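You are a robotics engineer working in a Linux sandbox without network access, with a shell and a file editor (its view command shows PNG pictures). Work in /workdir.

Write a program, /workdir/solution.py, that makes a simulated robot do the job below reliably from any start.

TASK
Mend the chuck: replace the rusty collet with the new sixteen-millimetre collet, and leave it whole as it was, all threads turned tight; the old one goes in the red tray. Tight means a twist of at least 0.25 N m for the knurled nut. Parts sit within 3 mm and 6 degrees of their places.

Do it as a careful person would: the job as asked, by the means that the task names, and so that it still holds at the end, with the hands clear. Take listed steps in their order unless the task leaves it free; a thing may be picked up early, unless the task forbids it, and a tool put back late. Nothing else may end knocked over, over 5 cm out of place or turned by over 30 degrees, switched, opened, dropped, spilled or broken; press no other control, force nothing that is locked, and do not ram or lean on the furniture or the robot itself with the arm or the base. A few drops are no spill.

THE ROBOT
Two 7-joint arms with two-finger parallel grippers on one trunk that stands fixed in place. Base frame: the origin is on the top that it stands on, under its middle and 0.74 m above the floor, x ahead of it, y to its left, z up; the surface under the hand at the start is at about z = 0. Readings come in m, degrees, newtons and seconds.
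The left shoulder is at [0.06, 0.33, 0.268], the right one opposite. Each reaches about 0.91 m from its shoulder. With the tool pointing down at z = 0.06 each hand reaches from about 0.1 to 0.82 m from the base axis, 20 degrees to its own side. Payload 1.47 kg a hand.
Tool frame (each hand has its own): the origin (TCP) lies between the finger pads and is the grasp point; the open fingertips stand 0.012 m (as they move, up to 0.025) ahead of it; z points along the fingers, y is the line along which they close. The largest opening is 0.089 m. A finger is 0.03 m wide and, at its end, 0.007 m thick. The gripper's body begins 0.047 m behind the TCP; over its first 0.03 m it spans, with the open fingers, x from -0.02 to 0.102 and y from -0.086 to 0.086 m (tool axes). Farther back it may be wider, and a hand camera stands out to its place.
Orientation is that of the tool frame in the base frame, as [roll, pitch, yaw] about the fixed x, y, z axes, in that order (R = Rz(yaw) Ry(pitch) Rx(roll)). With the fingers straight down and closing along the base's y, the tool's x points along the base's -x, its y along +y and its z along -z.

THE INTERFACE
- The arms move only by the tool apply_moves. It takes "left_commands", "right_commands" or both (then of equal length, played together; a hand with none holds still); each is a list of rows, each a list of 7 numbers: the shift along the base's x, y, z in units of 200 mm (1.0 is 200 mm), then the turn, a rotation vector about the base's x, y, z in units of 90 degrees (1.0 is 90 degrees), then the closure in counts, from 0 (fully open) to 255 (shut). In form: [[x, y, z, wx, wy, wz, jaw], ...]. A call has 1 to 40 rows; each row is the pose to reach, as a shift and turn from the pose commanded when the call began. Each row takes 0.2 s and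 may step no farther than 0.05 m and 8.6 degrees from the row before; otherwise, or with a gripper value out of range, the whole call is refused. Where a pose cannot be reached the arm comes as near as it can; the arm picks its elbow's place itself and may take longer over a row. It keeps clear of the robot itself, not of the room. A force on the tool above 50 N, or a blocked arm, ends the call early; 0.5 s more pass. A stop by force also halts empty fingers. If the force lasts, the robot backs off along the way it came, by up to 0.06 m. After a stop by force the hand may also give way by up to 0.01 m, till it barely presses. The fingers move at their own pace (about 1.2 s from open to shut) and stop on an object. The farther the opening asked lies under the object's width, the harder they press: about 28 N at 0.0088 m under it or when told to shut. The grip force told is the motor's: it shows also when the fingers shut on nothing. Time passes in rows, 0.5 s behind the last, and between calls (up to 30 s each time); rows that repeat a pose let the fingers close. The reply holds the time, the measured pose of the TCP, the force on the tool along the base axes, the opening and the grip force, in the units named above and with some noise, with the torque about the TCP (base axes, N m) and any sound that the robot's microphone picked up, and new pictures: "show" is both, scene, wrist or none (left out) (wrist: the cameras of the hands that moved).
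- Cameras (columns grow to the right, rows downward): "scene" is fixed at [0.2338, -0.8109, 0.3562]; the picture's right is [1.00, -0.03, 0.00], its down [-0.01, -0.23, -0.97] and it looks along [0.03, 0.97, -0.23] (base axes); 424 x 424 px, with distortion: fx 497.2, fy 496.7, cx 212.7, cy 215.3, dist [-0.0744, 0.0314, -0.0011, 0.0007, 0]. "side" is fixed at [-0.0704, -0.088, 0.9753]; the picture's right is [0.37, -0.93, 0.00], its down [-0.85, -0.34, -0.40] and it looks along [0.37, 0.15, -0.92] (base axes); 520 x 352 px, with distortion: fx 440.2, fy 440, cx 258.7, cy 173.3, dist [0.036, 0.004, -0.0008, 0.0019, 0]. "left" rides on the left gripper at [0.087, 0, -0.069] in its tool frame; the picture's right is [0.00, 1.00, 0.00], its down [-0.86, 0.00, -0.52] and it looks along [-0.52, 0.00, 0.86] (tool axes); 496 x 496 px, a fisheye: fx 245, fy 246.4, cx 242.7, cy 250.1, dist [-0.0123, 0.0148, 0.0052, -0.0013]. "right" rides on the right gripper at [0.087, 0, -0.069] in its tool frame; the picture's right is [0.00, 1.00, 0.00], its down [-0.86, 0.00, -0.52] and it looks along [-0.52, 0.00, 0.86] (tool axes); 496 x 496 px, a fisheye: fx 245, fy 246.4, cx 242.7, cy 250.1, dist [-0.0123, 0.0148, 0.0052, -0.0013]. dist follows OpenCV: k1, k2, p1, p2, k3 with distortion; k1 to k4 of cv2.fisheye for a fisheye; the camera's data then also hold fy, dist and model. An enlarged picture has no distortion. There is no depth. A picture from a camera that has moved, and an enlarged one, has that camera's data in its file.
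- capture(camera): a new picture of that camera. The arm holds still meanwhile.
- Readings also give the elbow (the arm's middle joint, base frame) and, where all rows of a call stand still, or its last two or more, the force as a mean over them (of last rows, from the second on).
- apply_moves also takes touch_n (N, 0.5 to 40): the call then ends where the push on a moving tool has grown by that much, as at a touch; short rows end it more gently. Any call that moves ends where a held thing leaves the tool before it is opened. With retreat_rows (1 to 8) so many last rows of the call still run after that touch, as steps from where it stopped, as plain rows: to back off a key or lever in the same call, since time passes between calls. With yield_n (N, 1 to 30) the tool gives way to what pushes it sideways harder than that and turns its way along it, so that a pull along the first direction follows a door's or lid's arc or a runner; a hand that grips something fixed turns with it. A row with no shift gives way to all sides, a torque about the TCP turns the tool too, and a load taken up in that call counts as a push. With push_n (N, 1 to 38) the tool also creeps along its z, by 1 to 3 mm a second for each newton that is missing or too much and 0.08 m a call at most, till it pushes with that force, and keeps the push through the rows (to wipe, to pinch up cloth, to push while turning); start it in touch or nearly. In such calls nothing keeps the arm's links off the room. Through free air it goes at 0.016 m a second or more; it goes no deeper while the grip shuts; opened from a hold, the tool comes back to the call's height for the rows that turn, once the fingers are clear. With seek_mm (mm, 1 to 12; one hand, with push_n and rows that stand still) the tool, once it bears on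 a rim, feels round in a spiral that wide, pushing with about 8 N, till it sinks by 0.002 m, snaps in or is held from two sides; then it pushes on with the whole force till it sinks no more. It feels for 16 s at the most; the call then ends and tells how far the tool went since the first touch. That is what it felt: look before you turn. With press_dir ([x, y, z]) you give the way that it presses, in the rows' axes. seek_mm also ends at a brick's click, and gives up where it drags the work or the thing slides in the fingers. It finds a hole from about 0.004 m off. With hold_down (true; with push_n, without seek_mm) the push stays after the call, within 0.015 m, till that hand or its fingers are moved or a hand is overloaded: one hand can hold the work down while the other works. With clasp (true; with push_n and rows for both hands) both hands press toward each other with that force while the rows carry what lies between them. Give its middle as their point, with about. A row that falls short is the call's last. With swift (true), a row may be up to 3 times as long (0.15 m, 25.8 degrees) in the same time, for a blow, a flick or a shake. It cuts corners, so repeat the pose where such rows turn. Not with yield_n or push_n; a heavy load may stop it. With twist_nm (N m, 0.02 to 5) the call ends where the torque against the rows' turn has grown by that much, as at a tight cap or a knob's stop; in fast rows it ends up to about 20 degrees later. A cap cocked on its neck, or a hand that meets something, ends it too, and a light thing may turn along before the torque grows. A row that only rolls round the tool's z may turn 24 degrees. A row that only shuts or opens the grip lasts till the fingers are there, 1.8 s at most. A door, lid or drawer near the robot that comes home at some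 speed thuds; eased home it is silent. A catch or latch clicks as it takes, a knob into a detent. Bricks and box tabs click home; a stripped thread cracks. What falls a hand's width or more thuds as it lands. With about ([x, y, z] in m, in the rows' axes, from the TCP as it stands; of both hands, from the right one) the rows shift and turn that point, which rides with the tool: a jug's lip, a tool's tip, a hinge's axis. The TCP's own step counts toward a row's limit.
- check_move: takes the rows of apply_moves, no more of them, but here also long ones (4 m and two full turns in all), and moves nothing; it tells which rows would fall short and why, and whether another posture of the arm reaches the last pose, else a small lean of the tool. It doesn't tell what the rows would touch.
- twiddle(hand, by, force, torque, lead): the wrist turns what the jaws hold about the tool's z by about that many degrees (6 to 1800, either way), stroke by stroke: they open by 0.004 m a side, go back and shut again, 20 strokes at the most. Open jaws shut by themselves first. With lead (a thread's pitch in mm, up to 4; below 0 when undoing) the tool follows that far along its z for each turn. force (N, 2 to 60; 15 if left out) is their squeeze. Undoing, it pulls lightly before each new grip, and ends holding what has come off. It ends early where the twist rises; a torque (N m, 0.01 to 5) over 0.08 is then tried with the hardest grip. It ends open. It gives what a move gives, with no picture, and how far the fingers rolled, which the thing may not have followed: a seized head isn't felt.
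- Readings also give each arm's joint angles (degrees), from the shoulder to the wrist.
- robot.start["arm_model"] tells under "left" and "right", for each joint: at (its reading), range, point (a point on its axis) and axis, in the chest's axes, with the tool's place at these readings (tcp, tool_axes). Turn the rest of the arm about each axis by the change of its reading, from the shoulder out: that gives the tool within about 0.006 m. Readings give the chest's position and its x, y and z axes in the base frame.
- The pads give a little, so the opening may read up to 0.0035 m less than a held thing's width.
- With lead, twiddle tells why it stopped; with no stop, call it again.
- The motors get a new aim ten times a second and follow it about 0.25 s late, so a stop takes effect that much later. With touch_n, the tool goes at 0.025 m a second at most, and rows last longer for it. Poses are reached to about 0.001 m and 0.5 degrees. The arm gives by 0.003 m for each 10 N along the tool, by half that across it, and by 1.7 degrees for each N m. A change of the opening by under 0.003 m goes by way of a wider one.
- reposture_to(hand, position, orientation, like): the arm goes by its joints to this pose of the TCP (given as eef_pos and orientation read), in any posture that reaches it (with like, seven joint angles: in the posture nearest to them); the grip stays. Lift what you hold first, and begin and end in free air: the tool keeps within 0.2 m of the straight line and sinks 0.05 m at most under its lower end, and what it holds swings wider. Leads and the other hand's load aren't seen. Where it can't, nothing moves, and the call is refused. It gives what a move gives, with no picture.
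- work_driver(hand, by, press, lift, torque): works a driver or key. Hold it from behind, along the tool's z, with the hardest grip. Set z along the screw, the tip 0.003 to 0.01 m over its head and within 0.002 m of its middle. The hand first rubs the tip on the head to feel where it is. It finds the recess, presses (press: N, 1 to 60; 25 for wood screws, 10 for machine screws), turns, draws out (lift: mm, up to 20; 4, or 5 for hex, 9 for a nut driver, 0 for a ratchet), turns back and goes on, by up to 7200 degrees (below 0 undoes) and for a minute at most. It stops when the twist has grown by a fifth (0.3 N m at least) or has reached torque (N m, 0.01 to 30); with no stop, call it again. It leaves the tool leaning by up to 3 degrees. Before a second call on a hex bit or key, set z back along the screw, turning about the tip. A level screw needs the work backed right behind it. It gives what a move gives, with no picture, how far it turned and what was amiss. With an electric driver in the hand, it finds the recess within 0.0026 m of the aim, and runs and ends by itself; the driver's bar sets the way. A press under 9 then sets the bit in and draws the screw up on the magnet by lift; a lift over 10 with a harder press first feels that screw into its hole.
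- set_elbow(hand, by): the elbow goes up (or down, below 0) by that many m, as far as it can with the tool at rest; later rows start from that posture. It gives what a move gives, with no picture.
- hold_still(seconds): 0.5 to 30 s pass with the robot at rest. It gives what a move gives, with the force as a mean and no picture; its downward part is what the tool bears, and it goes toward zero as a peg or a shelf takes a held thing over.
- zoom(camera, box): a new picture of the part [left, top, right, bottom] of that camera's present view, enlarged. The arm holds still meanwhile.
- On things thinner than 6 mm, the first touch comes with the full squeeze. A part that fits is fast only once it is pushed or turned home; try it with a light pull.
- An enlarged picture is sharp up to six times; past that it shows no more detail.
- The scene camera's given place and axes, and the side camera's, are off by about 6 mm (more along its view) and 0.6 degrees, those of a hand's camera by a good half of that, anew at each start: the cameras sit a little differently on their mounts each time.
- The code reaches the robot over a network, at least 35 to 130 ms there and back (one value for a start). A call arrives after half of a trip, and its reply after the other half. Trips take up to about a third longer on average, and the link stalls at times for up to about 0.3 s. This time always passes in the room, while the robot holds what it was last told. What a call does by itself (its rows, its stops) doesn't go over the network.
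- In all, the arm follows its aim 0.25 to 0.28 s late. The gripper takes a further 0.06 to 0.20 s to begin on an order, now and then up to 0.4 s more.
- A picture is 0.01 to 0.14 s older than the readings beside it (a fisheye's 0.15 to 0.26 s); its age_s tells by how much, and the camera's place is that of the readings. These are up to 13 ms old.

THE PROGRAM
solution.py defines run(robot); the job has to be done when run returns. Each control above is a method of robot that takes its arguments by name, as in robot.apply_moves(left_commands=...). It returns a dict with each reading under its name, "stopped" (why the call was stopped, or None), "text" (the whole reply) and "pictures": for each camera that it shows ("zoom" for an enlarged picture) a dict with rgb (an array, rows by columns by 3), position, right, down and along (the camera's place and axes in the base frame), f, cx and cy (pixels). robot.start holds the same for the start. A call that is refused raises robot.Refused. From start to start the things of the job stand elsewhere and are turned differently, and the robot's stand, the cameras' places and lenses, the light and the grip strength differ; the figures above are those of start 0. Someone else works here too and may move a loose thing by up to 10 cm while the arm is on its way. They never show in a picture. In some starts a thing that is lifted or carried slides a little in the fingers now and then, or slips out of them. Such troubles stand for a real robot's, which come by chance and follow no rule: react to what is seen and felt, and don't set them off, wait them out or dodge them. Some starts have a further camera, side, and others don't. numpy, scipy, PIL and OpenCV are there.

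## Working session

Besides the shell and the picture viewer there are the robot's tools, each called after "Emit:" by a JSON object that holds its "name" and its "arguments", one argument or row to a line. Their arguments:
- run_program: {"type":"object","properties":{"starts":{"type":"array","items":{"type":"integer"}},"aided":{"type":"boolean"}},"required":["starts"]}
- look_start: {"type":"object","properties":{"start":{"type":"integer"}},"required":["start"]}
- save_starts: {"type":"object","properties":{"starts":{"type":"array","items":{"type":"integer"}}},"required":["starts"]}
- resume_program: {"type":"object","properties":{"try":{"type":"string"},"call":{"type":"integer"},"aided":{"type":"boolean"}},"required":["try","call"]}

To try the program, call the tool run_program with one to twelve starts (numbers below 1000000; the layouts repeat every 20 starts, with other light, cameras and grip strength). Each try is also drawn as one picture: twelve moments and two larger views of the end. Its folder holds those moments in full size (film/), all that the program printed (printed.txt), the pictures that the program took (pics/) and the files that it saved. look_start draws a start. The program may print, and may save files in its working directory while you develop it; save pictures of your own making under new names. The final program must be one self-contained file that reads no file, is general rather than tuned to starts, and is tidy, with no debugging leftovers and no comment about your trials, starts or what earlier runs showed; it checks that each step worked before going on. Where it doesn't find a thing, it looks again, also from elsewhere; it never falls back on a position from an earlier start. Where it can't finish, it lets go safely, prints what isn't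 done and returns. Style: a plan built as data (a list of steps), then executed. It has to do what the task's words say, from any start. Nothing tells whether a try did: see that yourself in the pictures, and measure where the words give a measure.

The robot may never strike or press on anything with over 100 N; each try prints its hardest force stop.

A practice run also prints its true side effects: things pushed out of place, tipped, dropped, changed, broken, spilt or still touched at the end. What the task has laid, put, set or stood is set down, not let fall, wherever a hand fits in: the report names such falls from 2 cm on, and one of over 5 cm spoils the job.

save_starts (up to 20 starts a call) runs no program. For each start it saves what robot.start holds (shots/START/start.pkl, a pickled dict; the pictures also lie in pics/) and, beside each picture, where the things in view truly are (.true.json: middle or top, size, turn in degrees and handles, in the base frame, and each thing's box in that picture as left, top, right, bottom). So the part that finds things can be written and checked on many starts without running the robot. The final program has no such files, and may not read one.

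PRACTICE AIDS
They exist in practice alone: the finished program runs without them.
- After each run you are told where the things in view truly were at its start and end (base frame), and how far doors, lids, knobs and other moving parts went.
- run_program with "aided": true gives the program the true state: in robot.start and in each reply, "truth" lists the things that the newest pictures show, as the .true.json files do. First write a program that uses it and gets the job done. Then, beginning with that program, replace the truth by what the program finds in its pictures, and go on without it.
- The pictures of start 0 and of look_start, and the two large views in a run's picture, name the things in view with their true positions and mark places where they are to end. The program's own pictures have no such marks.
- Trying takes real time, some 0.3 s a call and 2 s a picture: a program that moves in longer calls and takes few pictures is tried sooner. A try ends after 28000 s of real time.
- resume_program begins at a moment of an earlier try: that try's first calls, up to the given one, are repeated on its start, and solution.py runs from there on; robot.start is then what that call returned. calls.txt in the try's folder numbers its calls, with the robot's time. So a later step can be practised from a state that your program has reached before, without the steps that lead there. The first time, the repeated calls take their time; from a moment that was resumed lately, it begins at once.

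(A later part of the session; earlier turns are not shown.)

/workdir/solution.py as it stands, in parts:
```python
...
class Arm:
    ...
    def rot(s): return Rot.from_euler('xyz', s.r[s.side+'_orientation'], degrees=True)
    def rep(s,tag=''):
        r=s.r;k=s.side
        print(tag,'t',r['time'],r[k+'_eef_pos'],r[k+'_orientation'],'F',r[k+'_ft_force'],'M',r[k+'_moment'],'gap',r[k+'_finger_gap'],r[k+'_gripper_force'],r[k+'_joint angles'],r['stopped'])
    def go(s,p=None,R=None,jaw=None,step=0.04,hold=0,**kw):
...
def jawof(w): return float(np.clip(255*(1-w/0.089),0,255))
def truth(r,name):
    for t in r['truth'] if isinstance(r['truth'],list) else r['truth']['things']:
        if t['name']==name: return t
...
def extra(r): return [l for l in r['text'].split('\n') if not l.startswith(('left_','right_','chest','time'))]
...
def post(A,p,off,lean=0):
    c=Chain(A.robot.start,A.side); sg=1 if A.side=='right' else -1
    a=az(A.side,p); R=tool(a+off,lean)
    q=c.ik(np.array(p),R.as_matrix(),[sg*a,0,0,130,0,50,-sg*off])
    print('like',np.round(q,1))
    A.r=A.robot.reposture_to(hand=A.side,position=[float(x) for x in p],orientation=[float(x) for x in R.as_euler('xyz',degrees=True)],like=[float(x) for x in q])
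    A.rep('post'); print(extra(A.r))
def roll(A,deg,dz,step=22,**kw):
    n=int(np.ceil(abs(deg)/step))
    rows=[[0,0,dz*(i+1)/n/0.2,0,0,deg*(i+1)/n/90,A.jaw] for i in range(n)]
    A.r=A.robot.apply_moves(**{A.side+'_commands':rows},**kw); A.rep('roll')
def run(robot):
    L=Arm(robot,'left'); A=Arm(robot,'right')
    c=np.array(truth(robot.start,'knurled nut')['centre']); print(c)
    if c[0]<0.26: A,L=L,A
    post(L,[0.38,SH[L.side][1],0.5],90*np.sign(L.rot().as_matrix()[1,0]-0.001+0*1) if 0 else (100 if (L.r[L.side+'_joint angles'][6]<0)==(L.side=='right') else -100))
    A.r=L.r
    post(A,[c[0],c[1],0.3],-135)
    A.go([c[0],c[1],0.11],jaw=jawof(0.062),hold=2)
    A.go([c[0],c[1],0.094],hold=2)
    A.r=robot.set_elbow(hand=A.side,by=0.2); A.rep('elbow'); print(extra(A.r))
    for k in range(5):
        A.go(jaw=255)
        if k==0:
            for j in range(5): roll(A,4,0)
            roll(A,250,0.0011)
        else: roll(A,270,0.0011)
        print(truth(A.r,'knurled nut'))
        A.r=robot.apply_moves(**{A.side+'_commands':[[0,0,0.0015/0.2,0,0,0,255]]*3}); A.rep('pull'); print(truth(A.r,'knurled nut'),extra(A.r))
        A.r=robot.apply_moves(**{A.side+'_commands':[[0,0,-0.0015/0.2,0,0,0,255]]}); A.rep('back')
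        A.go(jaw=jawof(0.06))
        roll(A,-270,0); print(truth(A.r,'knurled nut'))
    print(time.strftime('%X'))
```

Emit:
{"name": "run_program", "arguments": {
  "starts": [0,11],
  "aided": true
}}

```text
start 0: the program ran to its end; ended at 75 s after 40 calls; force stops 0; side effects: none; picture: runs/009_start0/film.png
truly, at the start (base frame, m): sixteen-millimetre collet middle [0.418, -0.244, 0.021], turned -34.0 degrees; knurled nut middle [0.305, -0.11, 0.083], turned -90.0 degrees; rusty collet middle [0.305, -0.11, 0.072], turned -90.0 degrees; red tray top [0.184, 0.197, 0.004], turned -114.0 degrees; collet leaflet middle [0.536, 0.068, 0.133], turned -106.0 degrees; four-millimetre collet middle [0.29, -0.263, 0.029], turned -115.0 degrees; ten-millimetre collet middle [0.267, -0.312, 0.029], turned -98.0 degrees; collet block middle [0.263, -0.31, 0.01], turned -115.0 degrees; scrap tray middle [0.184, 0.197, 0.016], turned -114.0 degrees
truly, at the end (base frame, m): sixteen-millimetre collet middle [0.418, -0.244, 0.021], turned -34.0 degrees; knurled nut middle [0.305, -0.11, 0.087], turned -177.0 degrees; rusty collet middle [0.305, -0.11, 0.072], turned -90.0 degrees; red tray top [0.184, 0.197, 0.004], turned -114.0 degrees; four-millimetre collet middle [0.29, -0.263, 0.029], turned -115.0 degrees; ten-millimetre collet middle [0.267, -0.312, 0.029], turned -98.0 degrees; collet block middle [0.263, -0.31, 0.01], turned -115.0 degrees; collet leaflet middle [0.536, 0.068, 0.133], turned -106.0 degrees; scrap tray middle [0.184, 0.197, 0.016], turned -114.0 degrees
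049, -0.1098, 0.0994] [180.0, -0.2, 177.0] F [-4.0, -0.6, -2.2] M [0.1, 0.1, 0.0] gap 0.0501 27.4 [73.3, -16.6, -32.8, 155.1, -13.9, 39.9, -124.7] None
{'name': 'knurled nut', 'centre': [0.305, -0.11, 0.087], 'size': [0.05, 0.05, 0.028], 'yaw': -89.0, 'tilt': 0, 'foot_top_z': [0.073, 0.101]} ["right joints allow a turn about the tool's z of: [320.0, -80.0]"]
back t 58.1 [0.3049, -0.1098, 0.0994] [180.0, -0.2, 177.0] F [-5.8, -2.3, 1.9] M [0.09, 0.1, -0.01] gap 0.0501 27.2 [73.3, -16.6, -32.8, 155.1, -13.8, 39.9, -124.7] None
go t 60.0 [0.3048, -0.1098, 0.0994] [180.0, -0.2, 177.0] F [-0.3, -0.2, 0.2] M [0.0, 0.0, 0.03] gap 0.0606 0.1 [73.3, -16.6, -32.9, 155.2, -13.8, 39.9, -124.7] None
roll t 63.2 [0.3066, -0.1098, 0.0995] [-179.9, 0.1, -93.3] F [-0.7, 1.0, 0.2] M [0.01, -0.04, 0.02] gap 0.0606 0.1 [36.2, -14.1, 5.8, 155.4, 2.3, 38.6, 133.4] None
{'name': 'knurled nut', 'centre': [0.305, -0.11, 0.087], 'size': [0.05, 0.05, 0.028], 'yaw': -89.0, 'tilt': 0, 'foot_top_z': [0.073, 0.101]}
go t 65.1 [0.3052, -0.1097, 0.0991] [179.8, -0.1, -93.0] F [-5.1, 1.0, 1.7] M [0.07, 0.24, -0.03] gap 0.0497 27.5 [36.3, -14.1, 5.9, 155.3, 2.4, 39.0, 133.1] None
roll t 68.2 [0.3055, -0.11, 0.0995] [-179.9, 0.1, 177.3] F [-3.1, 1.2, -0.2] M [0.05, 0.07, 0.01] gap 0.0497 28.0 [72.5, -16.5, -32.0, 155.2, -13.8, 39.8, -125.0] None
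{'name': 'knurled nut', 'centre': [0.305, -0.11, 0.087], 'size': [0.05, 0.05, 0.028], 'yaw': -179.0, 'tilt': 0, 'foot_top_z': [0.073, 0.102]}
pull t 69.4 [0.3065, -0.1102, 0.1017] [-179.9, 0.2, 176.9] F [-0.6, 0.2, -2.4] M [0.0, 0.01, -0.03] gap 0.0497 27.3 [72.3, -16.9, -31.8, 155.0, -14.0, 40.2, -124.5] None
{'name': 'knurled nut', 'centre': [0.306, -0.11, 0.09], 'size': [0.05, 0.05, 0.028], 'yaw': -179.0, 'tilt': 0, 'foot_top_z': [0.075, 0.104]} ["right joints allow a turn about the tool's z of: [320.0, -80.0]"]
back t 70.2 [0.3066, -0.11, 0.1] [-179.9, -0.1, 176.9] F [-3.4, -0.4, 0.0] M [0.01, 0.03, 0.04] gap 0.0496 27.2 [72.5, -16.3, -32.1, 154.9, -13.4, 39.9, -125.1] None
go t 71.2 [0.3068, -0.1099, 0.1008] [-179.9, -0.1, 176.9] F [-1.1, -0.1, 0.0] M [-0.01, -0.01, 0.02] gap 0.0602 0.1 [72.5, -16.5, -32.1, 154.8, -13.5, 40.2, -125.0] None
roll t 74.6 [0.307, -0.1101, 0.1015] [-179.9, 0.1, -93.0] F [-0.7, 0.8, 0.9] M [0.0, 0.01, 0.0] gap 0.0602 0.1 [35.6, -14.5, 6.4, 155.3, 2.5, 39.0, 132.8] None
{'name': 'knurled nut', 'centre': [0.305, -0.11, 0.087], 'size': [0.05, 0.05, 0.028], 'yaw': -177.0, 'tilt': 0, 'foot_top_z': [0.073, 0.101]}
18:16:54

start 11: the program ran to its end; ended at 72 s after 40 calls; force stops 0; side effects: none; picture: runs/009_start11/film.png
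truly, at the start (base frame, m): sixteen-millimetre collet middle [0.173, -0.483, 0.021], turned -90.0 degrees; knurled nut middle [0.205, -0.16, 0.083], turned -90.0 degrees; rusty collet middle [0.205, -0.16, 0.072], turned -90.0 degrees; red tray top [0.175, 0.23, 0.004], turned -93.0 degrees; collet leaflet middle [0.471, -0.189, 0.133], turned -85.0 degrees; four-millimetre collet middle [0.301, -0.29, 0.029], turned -106.0 degrees
truly, at the end (base frame, m): sixteen-millimetre collet middle [0.173, -0.483, 0.021], turned -90.0 degrees; knurled nut middle [0.205, -0.16, 0.087], turned -179.0 degrees; rusty collet middle [0.205, -0.16, 0.072], turned -90.0 degrees; red tray top [0.175, 0.23, 0.004], turned -93.0 degrees; four-millimetre collet middle [0.301, -0.29, 0.029], turned -106.0 degrees; ten-millimetre collet middle [0.286, -0.342, 0.029], turned -89.0 degrees; collet block middle [0.282, -0.341, 0.01], turned -106.0 degrees; collet leaflet middle [0.471, -0.189, 0.133], turned -85.0 degrees; scrap tray middle [0.175, 0.23, 0.016], turned -93.0 degrees

pull t 55.0 [0.2051, -0.1597, 0.098] [179.8, -0.2, 61.8] F [2.6, -1.2, -3.6] M [0.03, 0.01, -0.04] gap 0.0499 26.8 [108.0, 21.3, -36.5, 117.1, 17.0, 46.7, 123.4] None
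{'name': 'knurled nut', 'centre': [0.205, -0.16, 0.087], 'size': [0.05, 0.05, 0.028], 'yaw': -90.0, 'tilt': 0, 'foot_top_z': [0.073, 0.101]} ["left joints allow a turn about the tool's z of: [320.0, -70.0]"]
back t 55.8 [0.2051, -0.1597, 0.098] [179.8, -0.2, 61.8] F [2.1, 4.0, 2.1] M [0.04, -0.06, 0.01] gap 0.0499 27.0 [108.0, 21.4, -36.5, 117.1, 17.0, 46.7, 123.4] None
go t 57.5 [0.2051, -0.1597, 0.0979] [179.8, -0.2, 61.9] F [0.7, -0.1, 0.1] M [-0.02, 0.01, -0.05] gap 0.0596 0.0 [108.0, 21.4, -36.5, 117.1, 17.0, 46.7, 123.6] None
roll t 60.6 [0.2047, -0.1609, 0.0979] [-179.8, 0.1, 151.3] F [0.6, -0.4, -0.4] M [0.0, 0.02, 0.01] gap 0.0596 0.1 [70.1, 17.5, 3.7, 117.6, -1.5, 44.8, -134.1] None
{'name': 'knurled nut', 'centre': [0.205, -0.16, 0.087], 'size': [0.05, 0.05, 0.028], 'yaw': -89.0, 'tilt': 0, 'foot_top_z': [0.073, 0.101]}
go t 62.6 [0.2053, -0.16, 0.0977] [180.0, 0.1, 151.5] F [0.8, 1.0, 0.6] M [0.03, -0.03, 0.01] gap 0.05 27.6 [70.1, 17.4, 3.6, 117.6, -1.6, 44.9, -133.9] None
roll t 65.7 [0.2049, -0.1605, 0.0981] [-179.8, -0.2, 61.9] F [2.3, 3.4, 0.0] M [0.04, -0.05, 0.02] gap 0.05 27.7 [107.6, 21.6, -36.2, 116.6, 17.1, 47.3, 123.5] None
{'name': 'knurled nut', 'centre': [0.205, -0.16, 0.087], 'size': [0.05, 0.05, 0.028], 'yaw': -179.0, 'tilt': 0, 'foot_top_z': [0.073, 0.102]}
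pull t 66.9 [0.2045, -0.1604, 0.0994] [-179.9, -0.2, 61.8] F [2.9, 1.5, -0.4] M [0.01, -0.02, 0.04] gap 0.05 27.3 [107.7, 21.3, -36.2, 116.7, 16.9, 47.2, 123.5] None
{'name': 'knurled nut', 'centre': [0.205, -0.16, 0.089], 'size': [0.05, 0.05, 0.028], 'yaw': -179.0, 'tilt': 0, 'foot_top_z': [0.075, 0.103]} ["left joints allow a turn about the tool's z of: [320.0, -70.0]"]
back t 67.7 [0.2045, -0.1603, 0.0989] [-179.9, -0.1, 61.5] F [0.7, 1.1, -0.3] M [-0.01, -0.03, -0.02] gap 0.05 27.6 [107.6, 21.3, -36.1, 116.8, 17.0, 47.1, 123.2] None
go t 68.9 [0.2042, -0.1609, 0.0989] [-179.9, -0.1, 61.5] F [0.7, -0.3, 0.3] M [0.02, -0.02, -0.02] gap 0.0592 0.0 [107.5, 21.4, -36.0, 116.7, 17.0, 47.1, 123.1] None
roll t 72.1 [0.2045, -0.161, 0.0995] [-179.9, 0.1, 151.4] F [-0.5, -0.8, 0.5] M [-0.02, 0.0, 0.01] gap 0.0592 0.1 [69.9, 17.4, 3.9, 117.4, -1.6, 45.2, -133.9] None
{'name': 'knurled nut', 'centre': [0.205, -0.16, 0.087], 'size': [0.05, 0.05, 0.028], 'yaw': -179.0, 'tilt': 0, 'foot_top_z': [0.073, 0.101]}
18:17:01
```

```bash
cd /workdir; for d in runs/009*; do echo == $d; sed -e "s/'size.*'yaw'/yaw/; s/'tilt.*\]}//; s/{'name': 'knurled nut', //" $d/printed.txt | cut -c1-250; done
```

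```text
== runs/009_start0
[ 0.305 -0.11   0.083]
like [   0.   -20.5    0.    91.3   -0.   109.2 -100. ]
post t 1.7 [0.3799, 0.3301, 0.5001] [180.0, -0.1, -99.9] F [0.3, 0.2, 0.2] M [0.01, 0.0, 0.0] gap 0.0889 0.0 [1.4, -20.5, -1.0, 91.3, -0.2, 109.3, -99.5] None
[]
like [ 41.9 -29.4   0.  132.5  -0.   76.9 135. ]
post t 7.8 [0.3049, -0.1097, 0.2997] [-179.9, -0.1, -93.0] F [0.8, 0.5, 0.0] M [-0.02, -0.04, -0.03] gap 0.0888 0.1 [40.1, -29.3, 1.5, 132.5, 0.7, 76.8, 134.3] None
[]
go t 9.8 [0.3033, -0.1103, 0.109] [-180.0, -0.1, -93.0] F [0.2, 0.0, 0.6] M [-0.01, 0.0, -0.02] gap 0.0621 0.0 [37.8, -16.2, 4.5, 155.2, 1.8, 40.9, 133.7] None
go t 11.0 [0.3056, -0.1097, 0.0949] [-179.9, -0.1, -92.9] F [-1.1, 1.2, -0.1] M [0.05, 0.01, 0.04] gap 0.0621 0.1 [37.5, -13.4, 4.6, 155.7, 1.6, 37.7, 133.6] None
elbow t 11.8 [0.3057, -0.1096, 0.0951] [-179.9, 0.0, -92.9] F [0.1, -0.1, -0.7] M [-0.02, -0.03, -0.01] gap 0.0621 0.1 [37.5, -13.4, 4.6, 155.7, 1.6, 37.7, 133.6] None
['right hand out of reach, approached as far as the arm can: row 1']
go t 13.8 [0.3051, -0.1097, 0.0946] [-180.0, -0.1, -92.9] F [-2.8, -0.4, 0.9] M [0.03, -0.01, -0.02] gap 0.0499 27.1 [37.5, -13.5, 4.6, 155.7, 1.6, 37.8, 133.6] None
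roll t 14.5 [0.3051, -0.1097, 0.0947] [-180.0, -0.1, -89.3] F [-3.0, 0.6, 0.5] M [-0.06, -0.05, -0.11] gap 0.0499 26.7 [37.9, -13.5, 4.3, 155.7, 1.5, 37.8, 130.2] None
roll t 15.3 [0.305, -0.1097, 0.0947] [-180.0, -0.1, -85.4] F [-2.3, 0.8, 0.8] M [0.05, -0.14, 0.02] gap 0.0499 27.4 [38.3, -13.5, 3.8, 155.7, 1.3, 37.8, 126.4] None
roll t 16.1 [0.3051, -0.1098, 0.0947] [-180.0, 0.0, -81.1] F [-6.0, 0.3, 1.9] M [0.09, -0.16, -0.07] gap 0.0499 27.5 [38.7, -13.5, 3.4, 155.7, 1.2, 37.8, 122.1] None
roll t 16.9 [0.3051, -0.1098, 0.0947] [179.9, 0.1, -77.0] F [-6.0, 4.6, -0.4] M [0.13, -0.22, 0.0] gap 0.0499 27.1 [39.2, -13.5, 2.9, 155.8, 1.2, 37.8, 117.9] None
roll t 17.7 [0.3051, -0.1099, 0.0947] [179.9, 0.2, -73.2] F [-4.0, 3.8, -0.4] M [-0.05, 0.25, -0.05] gap 0.0499 27.8 [39.6, -13.5, 2.3, 155.8, 1.3, 37.7, 114.1] None
roll t 20.7 [0.3052, -0.1098, 0.0959] [180.0, -0.3, 177.1] F [-6.7, -0.6, 2.7] M [0.05, 0.09, -0.05] gap 0.0499 27.4 [76.2, -16.3, -36.1, 155.1, -14.8, 39.4, -124.2] None
'centre': [0.305, -0.11, 0.084], yaw: -180.0, 
pull t 21.8 [0.3052, -0.1098, 0.0959] [180.0, -0.3, 177.1] F [-6.1, 2.5, -2.7] M [-0.01, 0.1, -0.04] gap 0.0499 27.7 [76.2, -16.3, -36.1, 155.1, -14.8, 39.4, -124.3] None
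'centre': [0.305, -0.11, 0.084], yaw: -180.0,  ["right joints allow a turn about the tool's z of: [320.0, -80.0]"]
back t 22.6 [0.3052, -0.1098, 0.0959] [-179.9, -0.3, 177.1] F [-3.2, 1.4, -3.2] M [0.23, 0.08, 0.01] gap 0.0499 26.8 [76.2, -16.3, -36.0, 155.1, -14.8, 39.4, -124.1] None
go t 24.5 [0.3052, -0.1098, 0.0959] [180.0, -0.3, 177.1] F [0.3, 0.0, -0.1] M [-0.07, -0.01, -0.01] gap 0.0605 0.0 [76.2, -16.3, -36.0, 155.1, -14.8, 39.4, -124.2] None
roll t 27.7 [0.3072, -0.1103, 0.0959] [-180.0, 0.1, -93.3] F [0.1, 0.0, 0.2] M [-0.02, 0.02, -0.02] gap 0.0605 0.1 [36.2, -13.6, 5.7, 155.6, 2.3, 37.9, 133.2] None
'centre': [0.305, -0.11, 0.084], yaw: -180.0, 
go t 29.4 [0.3053, -0.1095, 0.096] [179.8, -0.1, -93.1] F [-4.1, 0.6, 1.9] M [-0.04, -0.17, -0.03] gap 0.0499 27.5 [36.4, -13.5, 5.8, 155.4, 2.3, 38.3, 133.3] None
roll t 32.6 [0.3055, -0.11, 0.0969] [180.0, -0.3, 177.0] F [-5.0, 0.0, 1.6] M [-0.02, 0.06, -0.08] gap 0.0499 27.4 [74.9, -16.3, -34.7, 155.1, -14.2, 39.5, -124.6] None
'centre': [0.305, -0.11, 0.085], yaw: 90.0, 
pull t 33.8 [0.3055, -0.11, 0.0969] [180.0, -0.3, 177.0] F [-2.9, 2.4, -2.5] M [0.06, 0.08, -0.01] gap 0.0499 27.9 [74.9, -16.3, -34.7, 155.1, -14.2, 39.5, -124.6] None
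'centre': [0.305, -0.11, 0.085], yaw: 90.0,  ["right joints allow a turn about the tool's z of: [320.0, -80.0]"]
back t 34.6 [0.3055, -0.11, 0.0969] [180.0, -0.3, 177.0] F [-3.8, 1.9, -0.3] M [0.09, 0.1, -0.02] gap 0.0499 27.4 [74.9, -16.3, -34.6, 155.1, -14.2, 39.5, -124.6] None
go t 36.2 [0.3056, -0.11, 0.0969] [180.0, -0.3, 177.0] F [-0.1, 0.5, 0.3] M [-0.02, 0.02, 0.01] gap 0.0605 0.1 [74.9, -16.3, -34.7, 155.1, -14.2, 39.5, -124.6] None
roll t 39.4 [0.3069, -0.1102, 0.0983] [-179.9, 0.1, -93.2] F [-0.2, -0.6, -0.1] M [0.02, -0.04, 0.01] gap 0.0605 0.0 [35.1, -14.0, 6.8, 155.5, 2.7, 38.3, 132.8] None
'centre': [0.305, -0.11, 0.085], yaw: 90.0, 
go t 41.3 [0.3051, -0.1101, 0.0977] [179.8, -0.1, -93.1] F [-5.2, 0.1, 2.1] M [0.04, 0.17, 0.0] gap 0.05 27.1 [35.2, -13.9, 6.9, 155.5, 2.8, 38.6, 132.9] None
roll t 44.5 [0.3048, -0.1097, 0.0986] [-179.9, -0.1, 177.0] F [-5.3, -2.3, 3.4] M [0.12, 0.1, -0.07] gap 0.05 27.4 [74.5, -16.7, -34.1, 155.2, -14.6, 39.8, -124.2] None
'centre': [0.305, -0.11, 0.086], yaw: 1.0, 
pull t 45.6 [0.3048, -0.1098, 0.0986] [-180.0, 0.0, 177.1] F [-3.6, 4.0, -3.4] M [0.07, 0.05, 0.01] gap 0.05 27.5 [74.5, -16.7, -34.0, 155.2, -14.6, 39.8, -124.2] None
'centre': [0.305, -0.11, 0.086], yaw: 1.0,  ["right joints allow a turn about the tool's z of: [320.0, -80.0]"]
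back t 46.4 [0.3048, -0.1098, 0.0986] [-179.9, -0.1, 177.1] F [-5.6, 1.8, 1.4] M [0.05, 0.09, 0.01] gap 0.05 27.4 [74.5, -16.7, -34.0, 155.2, -14.6, 39.8, -124.2] None
go t 47.8 [0.3049, -0.1097, 0.0985] [-179.9, -0.1, 177.1] F [0.9, 0.7, -0.8] M [0.01, 0.0, 0.02] gap 0.0604 0.1 [74.4, -16.7, -34.0, 155.2, -14.6, 39.8, -124.2] None
roll t 51.0 [0.3063, -0.11, 0.0983] [-179.9, 0.2, -93.5] F [-0.1, 0.0, 0.9] M [-0.02, -0.01, -0.02] gap 0.0604 0.0 [34.6, -14.2, 7.4, 155.6, 3.0, 38.3, 133.0] None
'centre': [0.305, -0.11, 0.086], yaw: 1.0, 
go t 52.9 [0.3052, -0.1099, 0.0982] [179.9, 0.0, -92.9] F [-5.0, 0.7, 2.3] M [0.0, -0.08, -0.01] gap 0.0501 27.4 [34.8, -14.2, 7.4, 155.6, 3.0, 38.6, 132.5] None
roll t 56.1 [0.3049, -0.1098, 0.0994] [180.0, -0.3, 176.8] F [-5.2, 1.0, 1.3] M [0.03, 0.0, -0.03] gap 0.0501 27.8 [73.3, -16.5, -32.9, 155.0, -13.6, 40.0, -124.8] None
'centre': [0.305, -0.11, 0.087], yaw: -89.0, 
pull t 57.3 [0.3049, -0.1098, 0.0994] [180.0, -0.2, 177.0] F [-4.0, -0.6, -2.2] M [0.1, 0.1, 0.0] gap 0.0501 27.4 [73.3, -16.6, -32.8, 155.1, -13.9, 39.9, -124.7] None
'centre': [0.305, -0.11, 0.087], yaw: -89.0,  ["right joints allow a turn about the tool's z of: [320.0, -80.0]"]
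back t 58.1 [0.3049, -0.1098, 0.0994] [180.0, -0.2, 177.0] F [-5.8, -2.3, 1.9] M [0.09, 0.1, -0.01] gap 0.0501 27.2 [73.3, -16.6, -32.8, 155.1, -13.8, 39.9, -124.7] None
go t 60.0 [0.3048, -0.1098, 0.0994] [180.0, -0.2, 177.0] F [-0.3, -0.2, 0.2] M [0.0, 0.0, 0.03] gap 0.0606 0.1 [73.3, -16.6, -32.9, 155.2, -13.8, 39.9, -124.7] None
roll t 63.2 [0.3066, -0.1098, 0.0995] [-179.9, 0.1, -93.3] F [-0.7, 1.0, 0.2] M [0.01, -0.04, 0.02] gap 0.0606 0.1 [36.2, -14.1, 5.8, 155.4, 2.3, 38.6, 133.4] None
'centre': [0.305, -0.11, 0.087], yaw: -89.0, 
go t 65.1 [0.3052, -0.1097, 0.0991] [179.8, -0.1, -93.0] F [-5.1, 1.0, 1.7] M [0.07, 0.24, -0.03] gap 0.0497 27.5 [36.3, -14.1, 5.9, 155.3, 2.4, 39.0, 133.1] None
roll t 68.2 [0.3055, -0.11, 0.0995] [-179.9, 0.1, 177.3] F [-3.1, 1.2, -0.2] M [0.05, 0.07, 0.01] gap 0.0497 28.0 [72.5, -16.5, -32.0, 155.2, -13.8, 39.8, -125.0] None
'centre': [0.305, -0.11, 0.087], yaw: -179.0, 
pull t 69.4 [0.3065, -0.1102, 0.1017] [-179.9, 0.2, 176.9] F [-0.6, 0.2, -2.4] M [0.0, 0.01, -0.03] gap 0.0497 27.3 [72.3, -16.9, -31.8, 155.0, -14.0, 40.2, -124.5] None
'centre': [0.306, -0.11, 0.09], yaw: -179.0,  ["right joints allow a turn about the tool's z of: [320.0, -80.0]"]
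back t 70.2 [0.3066, -0.11, 0.1] [-179.9, -0.1, 176.9] F [-3.4, -0.4, 0.0] M [0.01, 0.03, 0.04] gap 0.0496 27.2 [72.5, -16.3, -32.1, 154.9, -13.4, 39.9, -125.1] None
go t 71.2 [0.3068, -0.1099, 0.1008] [-179.9, -0.1, 176.9] F [-1.1, -0.1, 0.0] M [-0.01, -0.01, 0.02] gap 0.0602 0.1 [72.5, -16.5, -32.1, 154.8, -13.5, 40.2, -125.0] None
roll t 74.6 [0.307, -0.1101, 0.1015] [-179.9, 0.1, -93.0] F [-0.7, 0.8, 0.9] M [0.0, 0.01, 0.0] gap 0.0602 0.1 [35.6, -14.5, 6.4, 155.3, 2.5, 39.0, 132.8] None
'centre': [0.305, -0.11, 0.087], yaw: -177.0, 
18:16:54
== runs/009_start11
[ 0.205 -0.16   0.083]
like [  0.  -20.6   0.   91.4  -0.  109.2 100. ]
post t 3.0 [0.3796, -0.3309, 0.5003] [179.9, -0.1, -99.9] F [1.0, 0.2, -0.6] M [-0.01, 0.02, 0.0] gap 0.0889 0.1 [-1.4, -20.5, 0.9, 91.2, 0.3, 109.4, 99.4] None
[]
like [  73.5    6.2    0.    97.7   -0.    76.1 -135. ]
post t 5.1 [0.2064, -0.1595, 0.2998] [-180.0, 0.1, 151.7] F [0.9, -0.1, -0.2] M [-0.03, 0.02, -0.04] gap 0.0887 0.0 [70.2, 6.2, 3.4, 97.6, -0.4, 76.1, -134.6] None
[]
go t 7.8 [0.2047, -0.1599, 0.1106] [-180.0, 0.1, 151.4] F [0.0, -0.6, 0.0] M [-0.01, 0.0, -0.02] gap 0.0617 0.0 [71.3, 16.1, 2.3, 117.0, -1.0, 46.9, -134.4] None
go t 9.0 [0.2039, -0.1602, 0.0943] [-180.0, 0.1, 151.3] F [0.3, -0.3, 0.5] M [-0.02, 0.02, 0.0] gap 0.0617 0.1 [71.1, 17.8, 2.6, 117.8, -1.2, 44.5, -134.2] None
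elbow t 9.9 [0.2039, -0.1603, 0.0944] [-180.0, 0.1, 151.3] F [-0.6, -1.2, -0.4] M [0.0, 0.01, 0.02] gap 0.0617 0.2 [71.2, 17.8, 2.6, 117.7, -1.2, 44.5, -134.2] None
['left hand out of reach, approached as far as the arm can: row 1']
go t 11.8 [0.2042, -0.1598, 0.0944] [179.9, 0.1, 151.4] F [3.2, 2.4, -0.4] M [-0.03, 0.04, -0.01] gap 0.0503 27.3 [71.2, 17.7, 2.6, 117.8, -1.3, 44.6, -134.1] None
roll t 12.6 [0.2042, -0.1599, 0.0944] [179.8, 0.1, 155.6] F [1.3, 4.9, 1.9] M [-0.07, -0.03, 0.06] gap 0.0503 27.7 [71.6, 17.8, 2.2, 117.7, -1.2, 44.6, -130.0] None
roll t 13.4 [0.2042, -0.16, 0.0944] [179.8, 0.0, 159.4] F [1.8, 5.1, 2.9] M [0.04, -0.01, 0.08] gap 0.0503 27.5 [71.9, 17.8, 1.8, 117.6, -0.9, 44.8, -126.3] None
roll t 14.2 [0.2041, -0.1601, 0.0944] [179.7, -0.1, 163.3] F [2.0, 4.4, 0.9] M [-0.38, 0.06, 0.02] gap 0.0503 27.3 [72.3, 17.9, 1.4, 117.4, -0.7, 45.0, -122.6] None
roll t 15.1 [0.2042, -0.1601, 0.0943] [179.7, -0.2, 167.5] F [-0.2, 3.5, 1.0] M [-0.35, 0.04, -0.04] gap 0.0503 27.8 [72.6, 18.0, 1.0, 117.4, -0.4, 45.0, -118.7] None
roll t 15.9 [0.2041, -0.1601, 0.0943] [179.8, -0.1, 171.4] F [-0.2, 0.7, -0.1] M [-0.48, 0.09, -0.01] gap 0.0503 27.6 [73.1, 17.9, 0.6, 117.5, -0.3, 44.8, -114.8] None
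roll t 18.9 [0.2053, -0.1594, 0.0951] [179.9, -0.2, 61.7] F [2.0, 5.0, 0.6] M [0.01, -0.12, 0.04] gap 0.0503 27.1 [108.7, 21.9, -37.2, 117.2, 17.9, 46.5, 122.6] None
'centre': [0.205, -0.16, 0.084], yaw: -180.0, 
pull t 20.1 [0.2053, -0.1594, 0.0952] [-179.9, -0.2, 61.8] F [2.9, 3.4, -0.4] M [0.18, 0.19, 0.0] gap 0.0503 27.5 [108.5, 22.0, -37.2, 117.1, 18.0, 46.7, 122.6] None
'centre': [0.205, -0.16, 0.084], yaw: -180.0,  ["left joints allow a turn about the tool's z of: [320.0, -70.0]"]
back t 20.9 [0.2053, -0.1594, 0.0952] [-179.9, -0.2, 61.7] F [0.4, 5.5, 3.1] M [0.02, -0.03, -0.09] gap 0.0503 27.6 [108.5, 22.0, -37.2, 117.0, 18.0, 46.8, 122.5] None
go t 22.0 [0.2039, -0.1611, 0.095] [-179.9, -0.2, 61.3] F [0.3, -0.5, -0.1] M [-0.05, -0.03, 0.04] gap 0.0595 0.1 [108.4, 22.2, -36.9, 116.7, 18.0, 46.9, 122.3] None
roll t 25.2 [0.2044, -0.1602, 0.0945] [-179.9, 0.1, 151.3] F [0.9, 0.4, -0.7] M [0.03, -0.01, -0.01] gap 0.0595 0.1 [71.4, 17.7, 2.3, 117.8, -1.0, 44.3, -134.4] None
'centre': [0.205, -0.16, 0.084], yaw: -180.0, 
go t 26.9 [0.2044, -0.1597, 0.0943] [180.0, 0.1, 151.5] F [2.1, 1.8, 0.1] M [-0.04, 0.01, 0.04] gap 0.0501 27.7 [71.4, 17.7, 2.3, 117.9, -1.1, 44.4, -134.2] None
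roll t 30.3 [0.2052, -0.1595, 0.0955] [180.0, -0.1, 61.4] F [4.7, 1.8, 0.1] M [-0.01, 0.06, -0.02] gap 0.0501 27.7 [109.5, 22.2, -38.2, 117.1, 18.5, 46.8, 121.9] None
'centre': [0.205, -0.16, 0.085], yaw: 90.0, 
pull t 31.5 [0.2052, -0.1595, 0.0955] [180.0, -0.2, 61.4] F [4.0, 0.3, -3.4] M [-0.05, 0.02, -0.06] gap 0.0501 27.8 [109.5, 22.2, -38.2, 117.0, 18.5, 46.8, 122.0] None
'centre': [0.205, -0.16, 0.085], yaw: 90.0,  ["left joints allow a turn about the tool's z of: [320.0, -70.0]"]
back t 32.3 [0.2052, -0.1595, 0.0955] [180.0, -0.2, 61.4] F [3.9, 0.3, -1.8] M [0.02, 0.0, 0.0] gap 0.0501 27.6 [109.5, 22.2, -38.2, 117.0, 18.5, 46.8, 122.0] None
go t 33.9 [0.2052, -0.1595, 0.0955] [180.0, -0.2, 61.4] F [0.2, 0.1, -0.7] M [-0.01, 0.0, 0.0] gap 0.0594 0.0 [109.5, 22.2, -38.1, 117.0, 18.5, 46.8, 121.9] None
roll t 37.1 [0.2037, -0.1608, 0.0955] [-179.9, 0.2, 151.3] F [0.1, 0.0, -0.1] M [0.04, 0.03, -0.01] gap 0.0594 0.0 [68.8, 17.7, 5.2, 117.7, -2.4, 44.4, -133.3] None
'centre': [0.205, -0.16, 0.085], yaw: 90.0, 
go t 38.8 [0.2045, -0.1596, 0.0954] [179.9, 0.2, 151.6] F [1.7, 2.1, 1.7] M [-0.04, -0.04, -0.02] gap 0.0502 27.4 [68.8, 17.7, 5.0, 117.8, -2.5, 44.6, -133.0] None
roll t 42.0 [0.2053, -0.1597, 0.0965] [179.9, -0.1, 61.9] F [1.4, 3.6, 1.5] M [0.01, -0.03, -0.02] gap 0.0502 27.6 [109.3, 22.0, -37.9, 117.1, 18.2, 46.8, 122.6] None
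'centre': [0.205, -0.16, 0.086], yaw: 0.0, 
pull t 43.2 [0.2052, -0.1597, 0.0965] [179.9, -0.1, 61.9] F [2.2, 0.4, -2.0] M [0.04, -0.02, 0.05] gap 0.0502 27.6 [109.3, 22.0, -37.9, 117.1, 18.2, 46.8, 122.7] None
'centre': [0.205, -0.16, 0.086], yaw: 0.0,  ["left joints allow a turn about the tool's z of: [320.0, -70.0]"]
back t 44.0 [0.2052, -0.1597, 0.0965] [179.9, -0.1, 61.9] F [3.4, 2.5, 0.0] M [0.04, -0.01, -0.02] gap 0.0502 27.7 [109.3, 22.0, -37.9, 117.1, 18.2, 46.8, 122.7] None
go t 45.6 [0.2052, -0.1597, 0.0965] [179.9, -0.1, 62.0] F [0.2, 0.1, 0.5] M [0.02, 0.02, 0.01] gap 0.0596 0.1 [109.3, 22.0, -37.9, 117.1, 18.2, 46.8, 122.7] None
roll t 48.8 [0.2033, -0.1612, 0.0966] [179.9, 0.2, 151.2] F [0.2, -0.8, -0.5] M [0.04, 0.0, 0.0] gap 0.0596 0.0 [71.0, 17.6, 3.0, 117.5, -1.6, 44.8, -133.9] None
'centre': [0.205, -0.16, 0.086], yaw: 0.0, 
go t 50.7 [0.2047, -0.1599, 0.0969] [179.8, -0.1, 151.5] F [1.0, 4.3, 2.0] M [-0.04, 0.03, -0.03] gap 0.0499 27.2 [70.8, 17.7, 2.9, 117.3, -1.3, 45.3, -134.0] None
roll t 53.8 [0.2051, -0.1597, 0.098] [179.8, -0.1, 61.7] F [2.5, 5.2, 1.3] M [0.0, -0.08, -0.03] gap 0.0499 27.3 [108.0, 21.4, -36.5, 117.1, 17.0, 46.7, 123.3] None
'centre': [0.205, -0.16, 0.087], yaw: -90.0, 
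pull t 55.0 [0.2051, -0.1597, 0.098] [179.8, -0.2, 61.8] F [2.6, -1.2, -3.6] M [0.03, 0.01, -0.04] gap 0.0499 26.8 [108.0, 21.3, -36.5, 117.1, 17.0, 46.7, 123.4] None
'centre': [0.205, -0.16, 0.087], yaw: -90.0,  ["left joints allow a turn about the tool's z of: [320.0, -70.0]"]
back t 55.8 [0.2051, -0.1597, 0.098] [179.8, -0.2, 61.8] F [2.1, 4.0, 2.1] M [0.04, -0.06, 0.01] gap 0.0499 27.0 [108.0, 21.4, -36.5, 117.1, 17.0, 46.7, 123.4] None
go t 57.5 [0.2051, -0.1597, 0.0979] [179.8, -0.2, 61.9] F [0.7, -0.1, 0.1] M [-0.02, 0.01, -0.05] gap 0.0596 0.0 [108.0, 21.4, -36.5, 117.1, 17.0, 46.7, 123.6] None
roll t 60.6 [0.2047, -0.1609, 0.0979] [-179.8, 0.1, 151.3] F [0.6, -0.4, -0.4] M [0.0, 0.02, 0.01] gap 0.0596 0.1 [70.1, 17.5, 3.7, 117.6, -1.5, 44.8, -134.1] None
'centre': [0.205, -0.16, 0.087], yaw: -89.0, 
go t 62.6 [0.2053, -0.16, 0.0977] [180.0, 0.1, 151.5] F [0.8, 1.0, 0.6] M [0.03, -0.03, 0.01] gap 0.05 27.6 [70.1, 17.4, 3.6, 117.6, -1.6, 44.9, -133.9] None
roll t 65.7 [0.2049, -0.1605, 0.0981] [-179.8, -0.2, 61.9] F [2.3, 3.4, 0.0] M [0.04, -0.05, 0.02] gap 0.05 27.7 [107.6, 21.6, -36.2, 116.6, 17.1, 47.3, 123.5] None
'centre': [0.205, -0.16, 0.087], yaw: -179.0, 
pull t 66.9 [0.2045, -0.1604, 0.0994] [-179.9, -0.2, 61.8] F [2.9, 1.5, -0.4] M [0.01, -0.02, 0.04] gap 0.05 27.3 [107.7, 21.3, -36.2, 116.7, 16.9, 47.2, 123.5] None
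'centre': [0.205, -0.16, 0.089], yaw: -179.0,  ["left joints allow a turn about the tool's z of: [320.0, -70.0]"]
back t 67.7 [0.2045, -0.1603, 0.0989] [-179.9, -0.1, 61.5] F [0.7, 1.1, -0.3] M [-0.01, -0.03, -0.02] gap 0.05 27.6 [107.6, 21.3, -36.1, 116.8, 17.0, 47.1, 123.2] None
go t 68.9 [0.2042, -0.1609, 0.0989] [-179.9, -0.1, 61.5] F [0.7, -0.3, 0.3] M [0.02, -0.02, -0.02] gap 0.0592 0.0 [107.5, 21.4, -36.0, 116.7, 17.0, 47.1, 123.1] None
roll t 72.1 [0.2045, -0.161, 0.0995] [-179.9, 0.1, 151.4] F [-0.5, -0.8, 0.5] M [-0.02, 0.0, 0.01] gap 0.0592 0.1 [69.9, 17.4, 3.9, 117.4, -1.6, 45.2, -133.9] None
'centre': [0.205, -0.16, 0.087], yaw: -179.0, 
18:17:01
```

```bash
cd /workdir; python3 - <<'E'
s=open('solution.py').read()
s=s[:s.index('def run(robot)')]
s=s.replace("    def rep(s,tag=''):\n","    def rep(s,tag=''):\n        if not s.r['stopped']: return\n")
s+='''
def run(robot):
    L=Arm(robot,'left'); A=Arm(robot,'right')
    c=np.array(truth(robot.start,'knurled nut')['centre'])
    post(L,[0.33,0.33,0.6],0); A.r=L.r
    post(A,[c[0],c[1],0.3],-100)
    A.go([c[0],c[1],0.11],jaw=jawof(0.062),hold=2)
    A.go([c[0],c[1],0.095],hold=2)
    A.go(jaw=255)
    out=[]
    def log(): out.append((round(A.r['right_orientation'][2]),truth(A.r,'knurled nut')['yaw'],A.r['right_moment'][2],*([A.r['stopped'][:60]] if A.r['stopped'] else []),*[l for l in extra(A.r) if 'allow' not in l and 'stopped' not in l]))
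    for j in range(4): roll(A,1,0); log()
    roll(A,190,0.0008); log(); print('undo',out); out=[]
    roll(A,-150,-0.0006); log()
    for j in range(30): roll(A,-4,0); log()
    print('tight',out, A.r['right_gripper_force'])
'''
open('solution.py','w').write(s)
E
```

```text
(no output)
```

Emit:
{"name": "run_program", "arguments": {
  "starts": [0,3],
  "aided": true
}}

```text
start 0: the program ran to its end; ended at 46 s after 41 calls; force stops 0; side effects: ch nut is still touched; picture: runs/010_start0/film.png
truly, at the start (base frame, m): sixteen-millimetre collet middle [0.418, -0.244, 0.021], turned -34.0 degrees; knurled nut middle [0.305, -0.11, 0.083], turned -90.0 degrees; rusty collet middle [0.305, -0.11, 0.072], turned -90.0 degrees; red tray top [0.184, 0.197, 0.004], turned -114.0 degrees; collet leaflet middle [0.536, 0.068, 0.133], turned -106.0 degrees; four-millimetre collet middle [0.29, -0.263, 0.029], turned -115.0 degrees; ten-millimetre collet middle [0.267, -0.312, 0.029], turned -98.0 degrees; collet block middle [0.263, -0.31, 0.01], turned -115.0 degrees; scrap tray middle [0.184, 0.197, 0.016], turned -114.0 degrees
truly, at the end (base frame, m): sixteen-millimetre collet middle [0.418, -0.244, 0.021], turned -34.0 degrees; knurled nut middle [0.305, -0.11, 0.082], turned -107.0 degrees; rusty collet middle [0.305, -0.11, 0.072], turned -90.0 degrees; red tray top [0.184, 0.197, 0.004], turned -114.0 degrees; four-millimetre collet middle [0.29, -0.263, 0.029], turned -115.0 degrees; ten-millimetre collet middle [0.267, -0.312, 0.029], turned -98.0 degrees; collet block middle [0.263, -0.31, 0.01], turned -115.0 degrees; collet leaflet middle [0.536, 0.068, 0.133], turned -106.0 degrees; scrap tray middle [0.184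, 0.197, 0.016], turned -114.0 degrees
like [  0.  -13.2   0.   62.6   0.  130.5   0. ]
[]
like [ 41.9 -29.4   0.  132.5  -0.   76.9 100. ]
[]
undo [(-58, -90.0, -0.18), (-56, -89.0, -0.06), (-55, -88.0, -0.05), (-54, -87.0, -0.07), (136, 103.0, 0.0)]
tight [(-14, -47.0, 0.02), (-18, -51.0, 0.04), (-22, -55.0, 0.04), (-26, -59.0, 0.06), (-30, -63.0, -0.01), (-34, -67.0, 0.06), (-38, -71.0, 0.01), (-42, -75.0, 0.03), (-46, -79.0, -0.03), (-50, -83.0, 0.04), (-54, -87.0, 0.05), (-58, -90.0, 0.19), (-62, -94.0, 0.23), (-65, -98.0, 0.3), (-69, -100.0, 0.36), (-74, -101.0, 0.28), (-78, -101.0, 0.18), (-82, -101.0, 0.05), (-86, -101.0, 0.2), (-89, -103.0, 0.57), (-93, -106.0, 0.61), (-97, -106.0, 0.46), (-101, -106.0, 0.45), (-106, -106.0, 0.36), (-109, -106.0, 0.34), (-114, -106.0, 0.18), (-118, -106.0, 0.08), (-121, -106.0, 0.3), (-125, -106.0, 0.61), (-129, -107.0, 0.54), (-133, -107.0, 0.53)] 27.0

start 3: the program ran to its end; ended at 44 s after 41 calls; force stops 0; side effects: ch nut is still touched; picture: runs/010_start3/film.png
truly, at the start (base frame, m): sixteen-millimetre collet middle [0.37, -0.264, 0.021], turned 97.0 degrees; knurled nut middle [0.305, -0.11, 0.083], turned -90.0 degrees; rusty collet middle [0.305, -0.11, 0.072], turned -90.0 degrees; red tray top [0.291, 0.152, 0.004], turned -113.0 degrees; collet leaflet middle [0.583, 0.03, 0.133], turned -79.0 degrees; ten-millimetre collet middle [0.206, -0.293, 0.029], turned -55.0 degrees; scrap tray middle [0.291, 0.152, 0.016], turned -113.0 degrees; four-millimetre collet middle [0.189, -0.242, 0.029], turned -72.0 degrees; collet block middle [0.202, -0.294, 0.01], turned -72.0 degrees
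truly, at the end (base frame, m): sixteen-millimetre collet middle [0.37, -0.264, 0.021], turned 97.0 degrees; knurled nut middle [0.305, -0.11, 0.082], turned -106.0 degrees; rusty collet middle [0.305, -0.11, 0.072], turned -90.0 degrees; red tray top [0.291, 0.152, 0.004], turned -113.0 degrees; four-millimetre collet middle [0.189, -0.242, 0.029], turned -72.0 degrees; ten-millimetre collet middle [0.206, -0.293, 0.029], turned -55.0 degrees; collet block middle [0.202, -0.294, 0.01], turned -72.0 degrees; scrap tray middle [0.291, 0.152, 0.016], turned -113.0 degrees; collet leaflet middle [0.583, 0.03, 0.133], turned -79.0 degrees
like [  0.  -13.2   0.   62.6  -0.  130.5  -0. ]
[]
like [ 41.9 -29.4   0.  132.5  -0.   76.9 100. ]
[]
undo [(-58, -90.0, -0.07), (-56, -88.0, -0.08), (-55, -88.0, -0.08), (-54, -87.0, -0.01), (136, 104.0, -0.01)]
tight [(-14, -46.0, -0.01), (-18, -50.0, 0.05), (-22, -55.0, 0.03), (-26, -58.0, 0.04), (-30, -63.0, 0.01), (-34, -67.0, -0.01), (-38, -70.0, 0.01), (-42, -74.0, 0.04), (-46, -79.0, 0.0), (-50, -82.0, 0.03), (-54, -86.0, 0.03), (-58, -90.0, 0.15), (-62, -94.0, 0.21), (-65, -98.0, 0.23), (-70, -99.0, 0.32), (-73, -100.0, 0.26), (-78, -100.0, 0.15), (-82, -100.0, 0.04), (-85, -100.0, 0.36), (-89, -103.0, 0.55), (-93, -105.0, 0.54), (-97, -106.0, 0.52), (-101, -106.0, 0.46), (-106, -106.0, 0.37), (-110, -106.0, 0.19), (-114, -106.0, 0.17), (-118, -106.0, 0.01), (-121, -106.0, 0.4), (-125, -106.0, 0.63), (-129, -106.0, 0.5), (-133, -106.0, 0.4)] 24.8
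```

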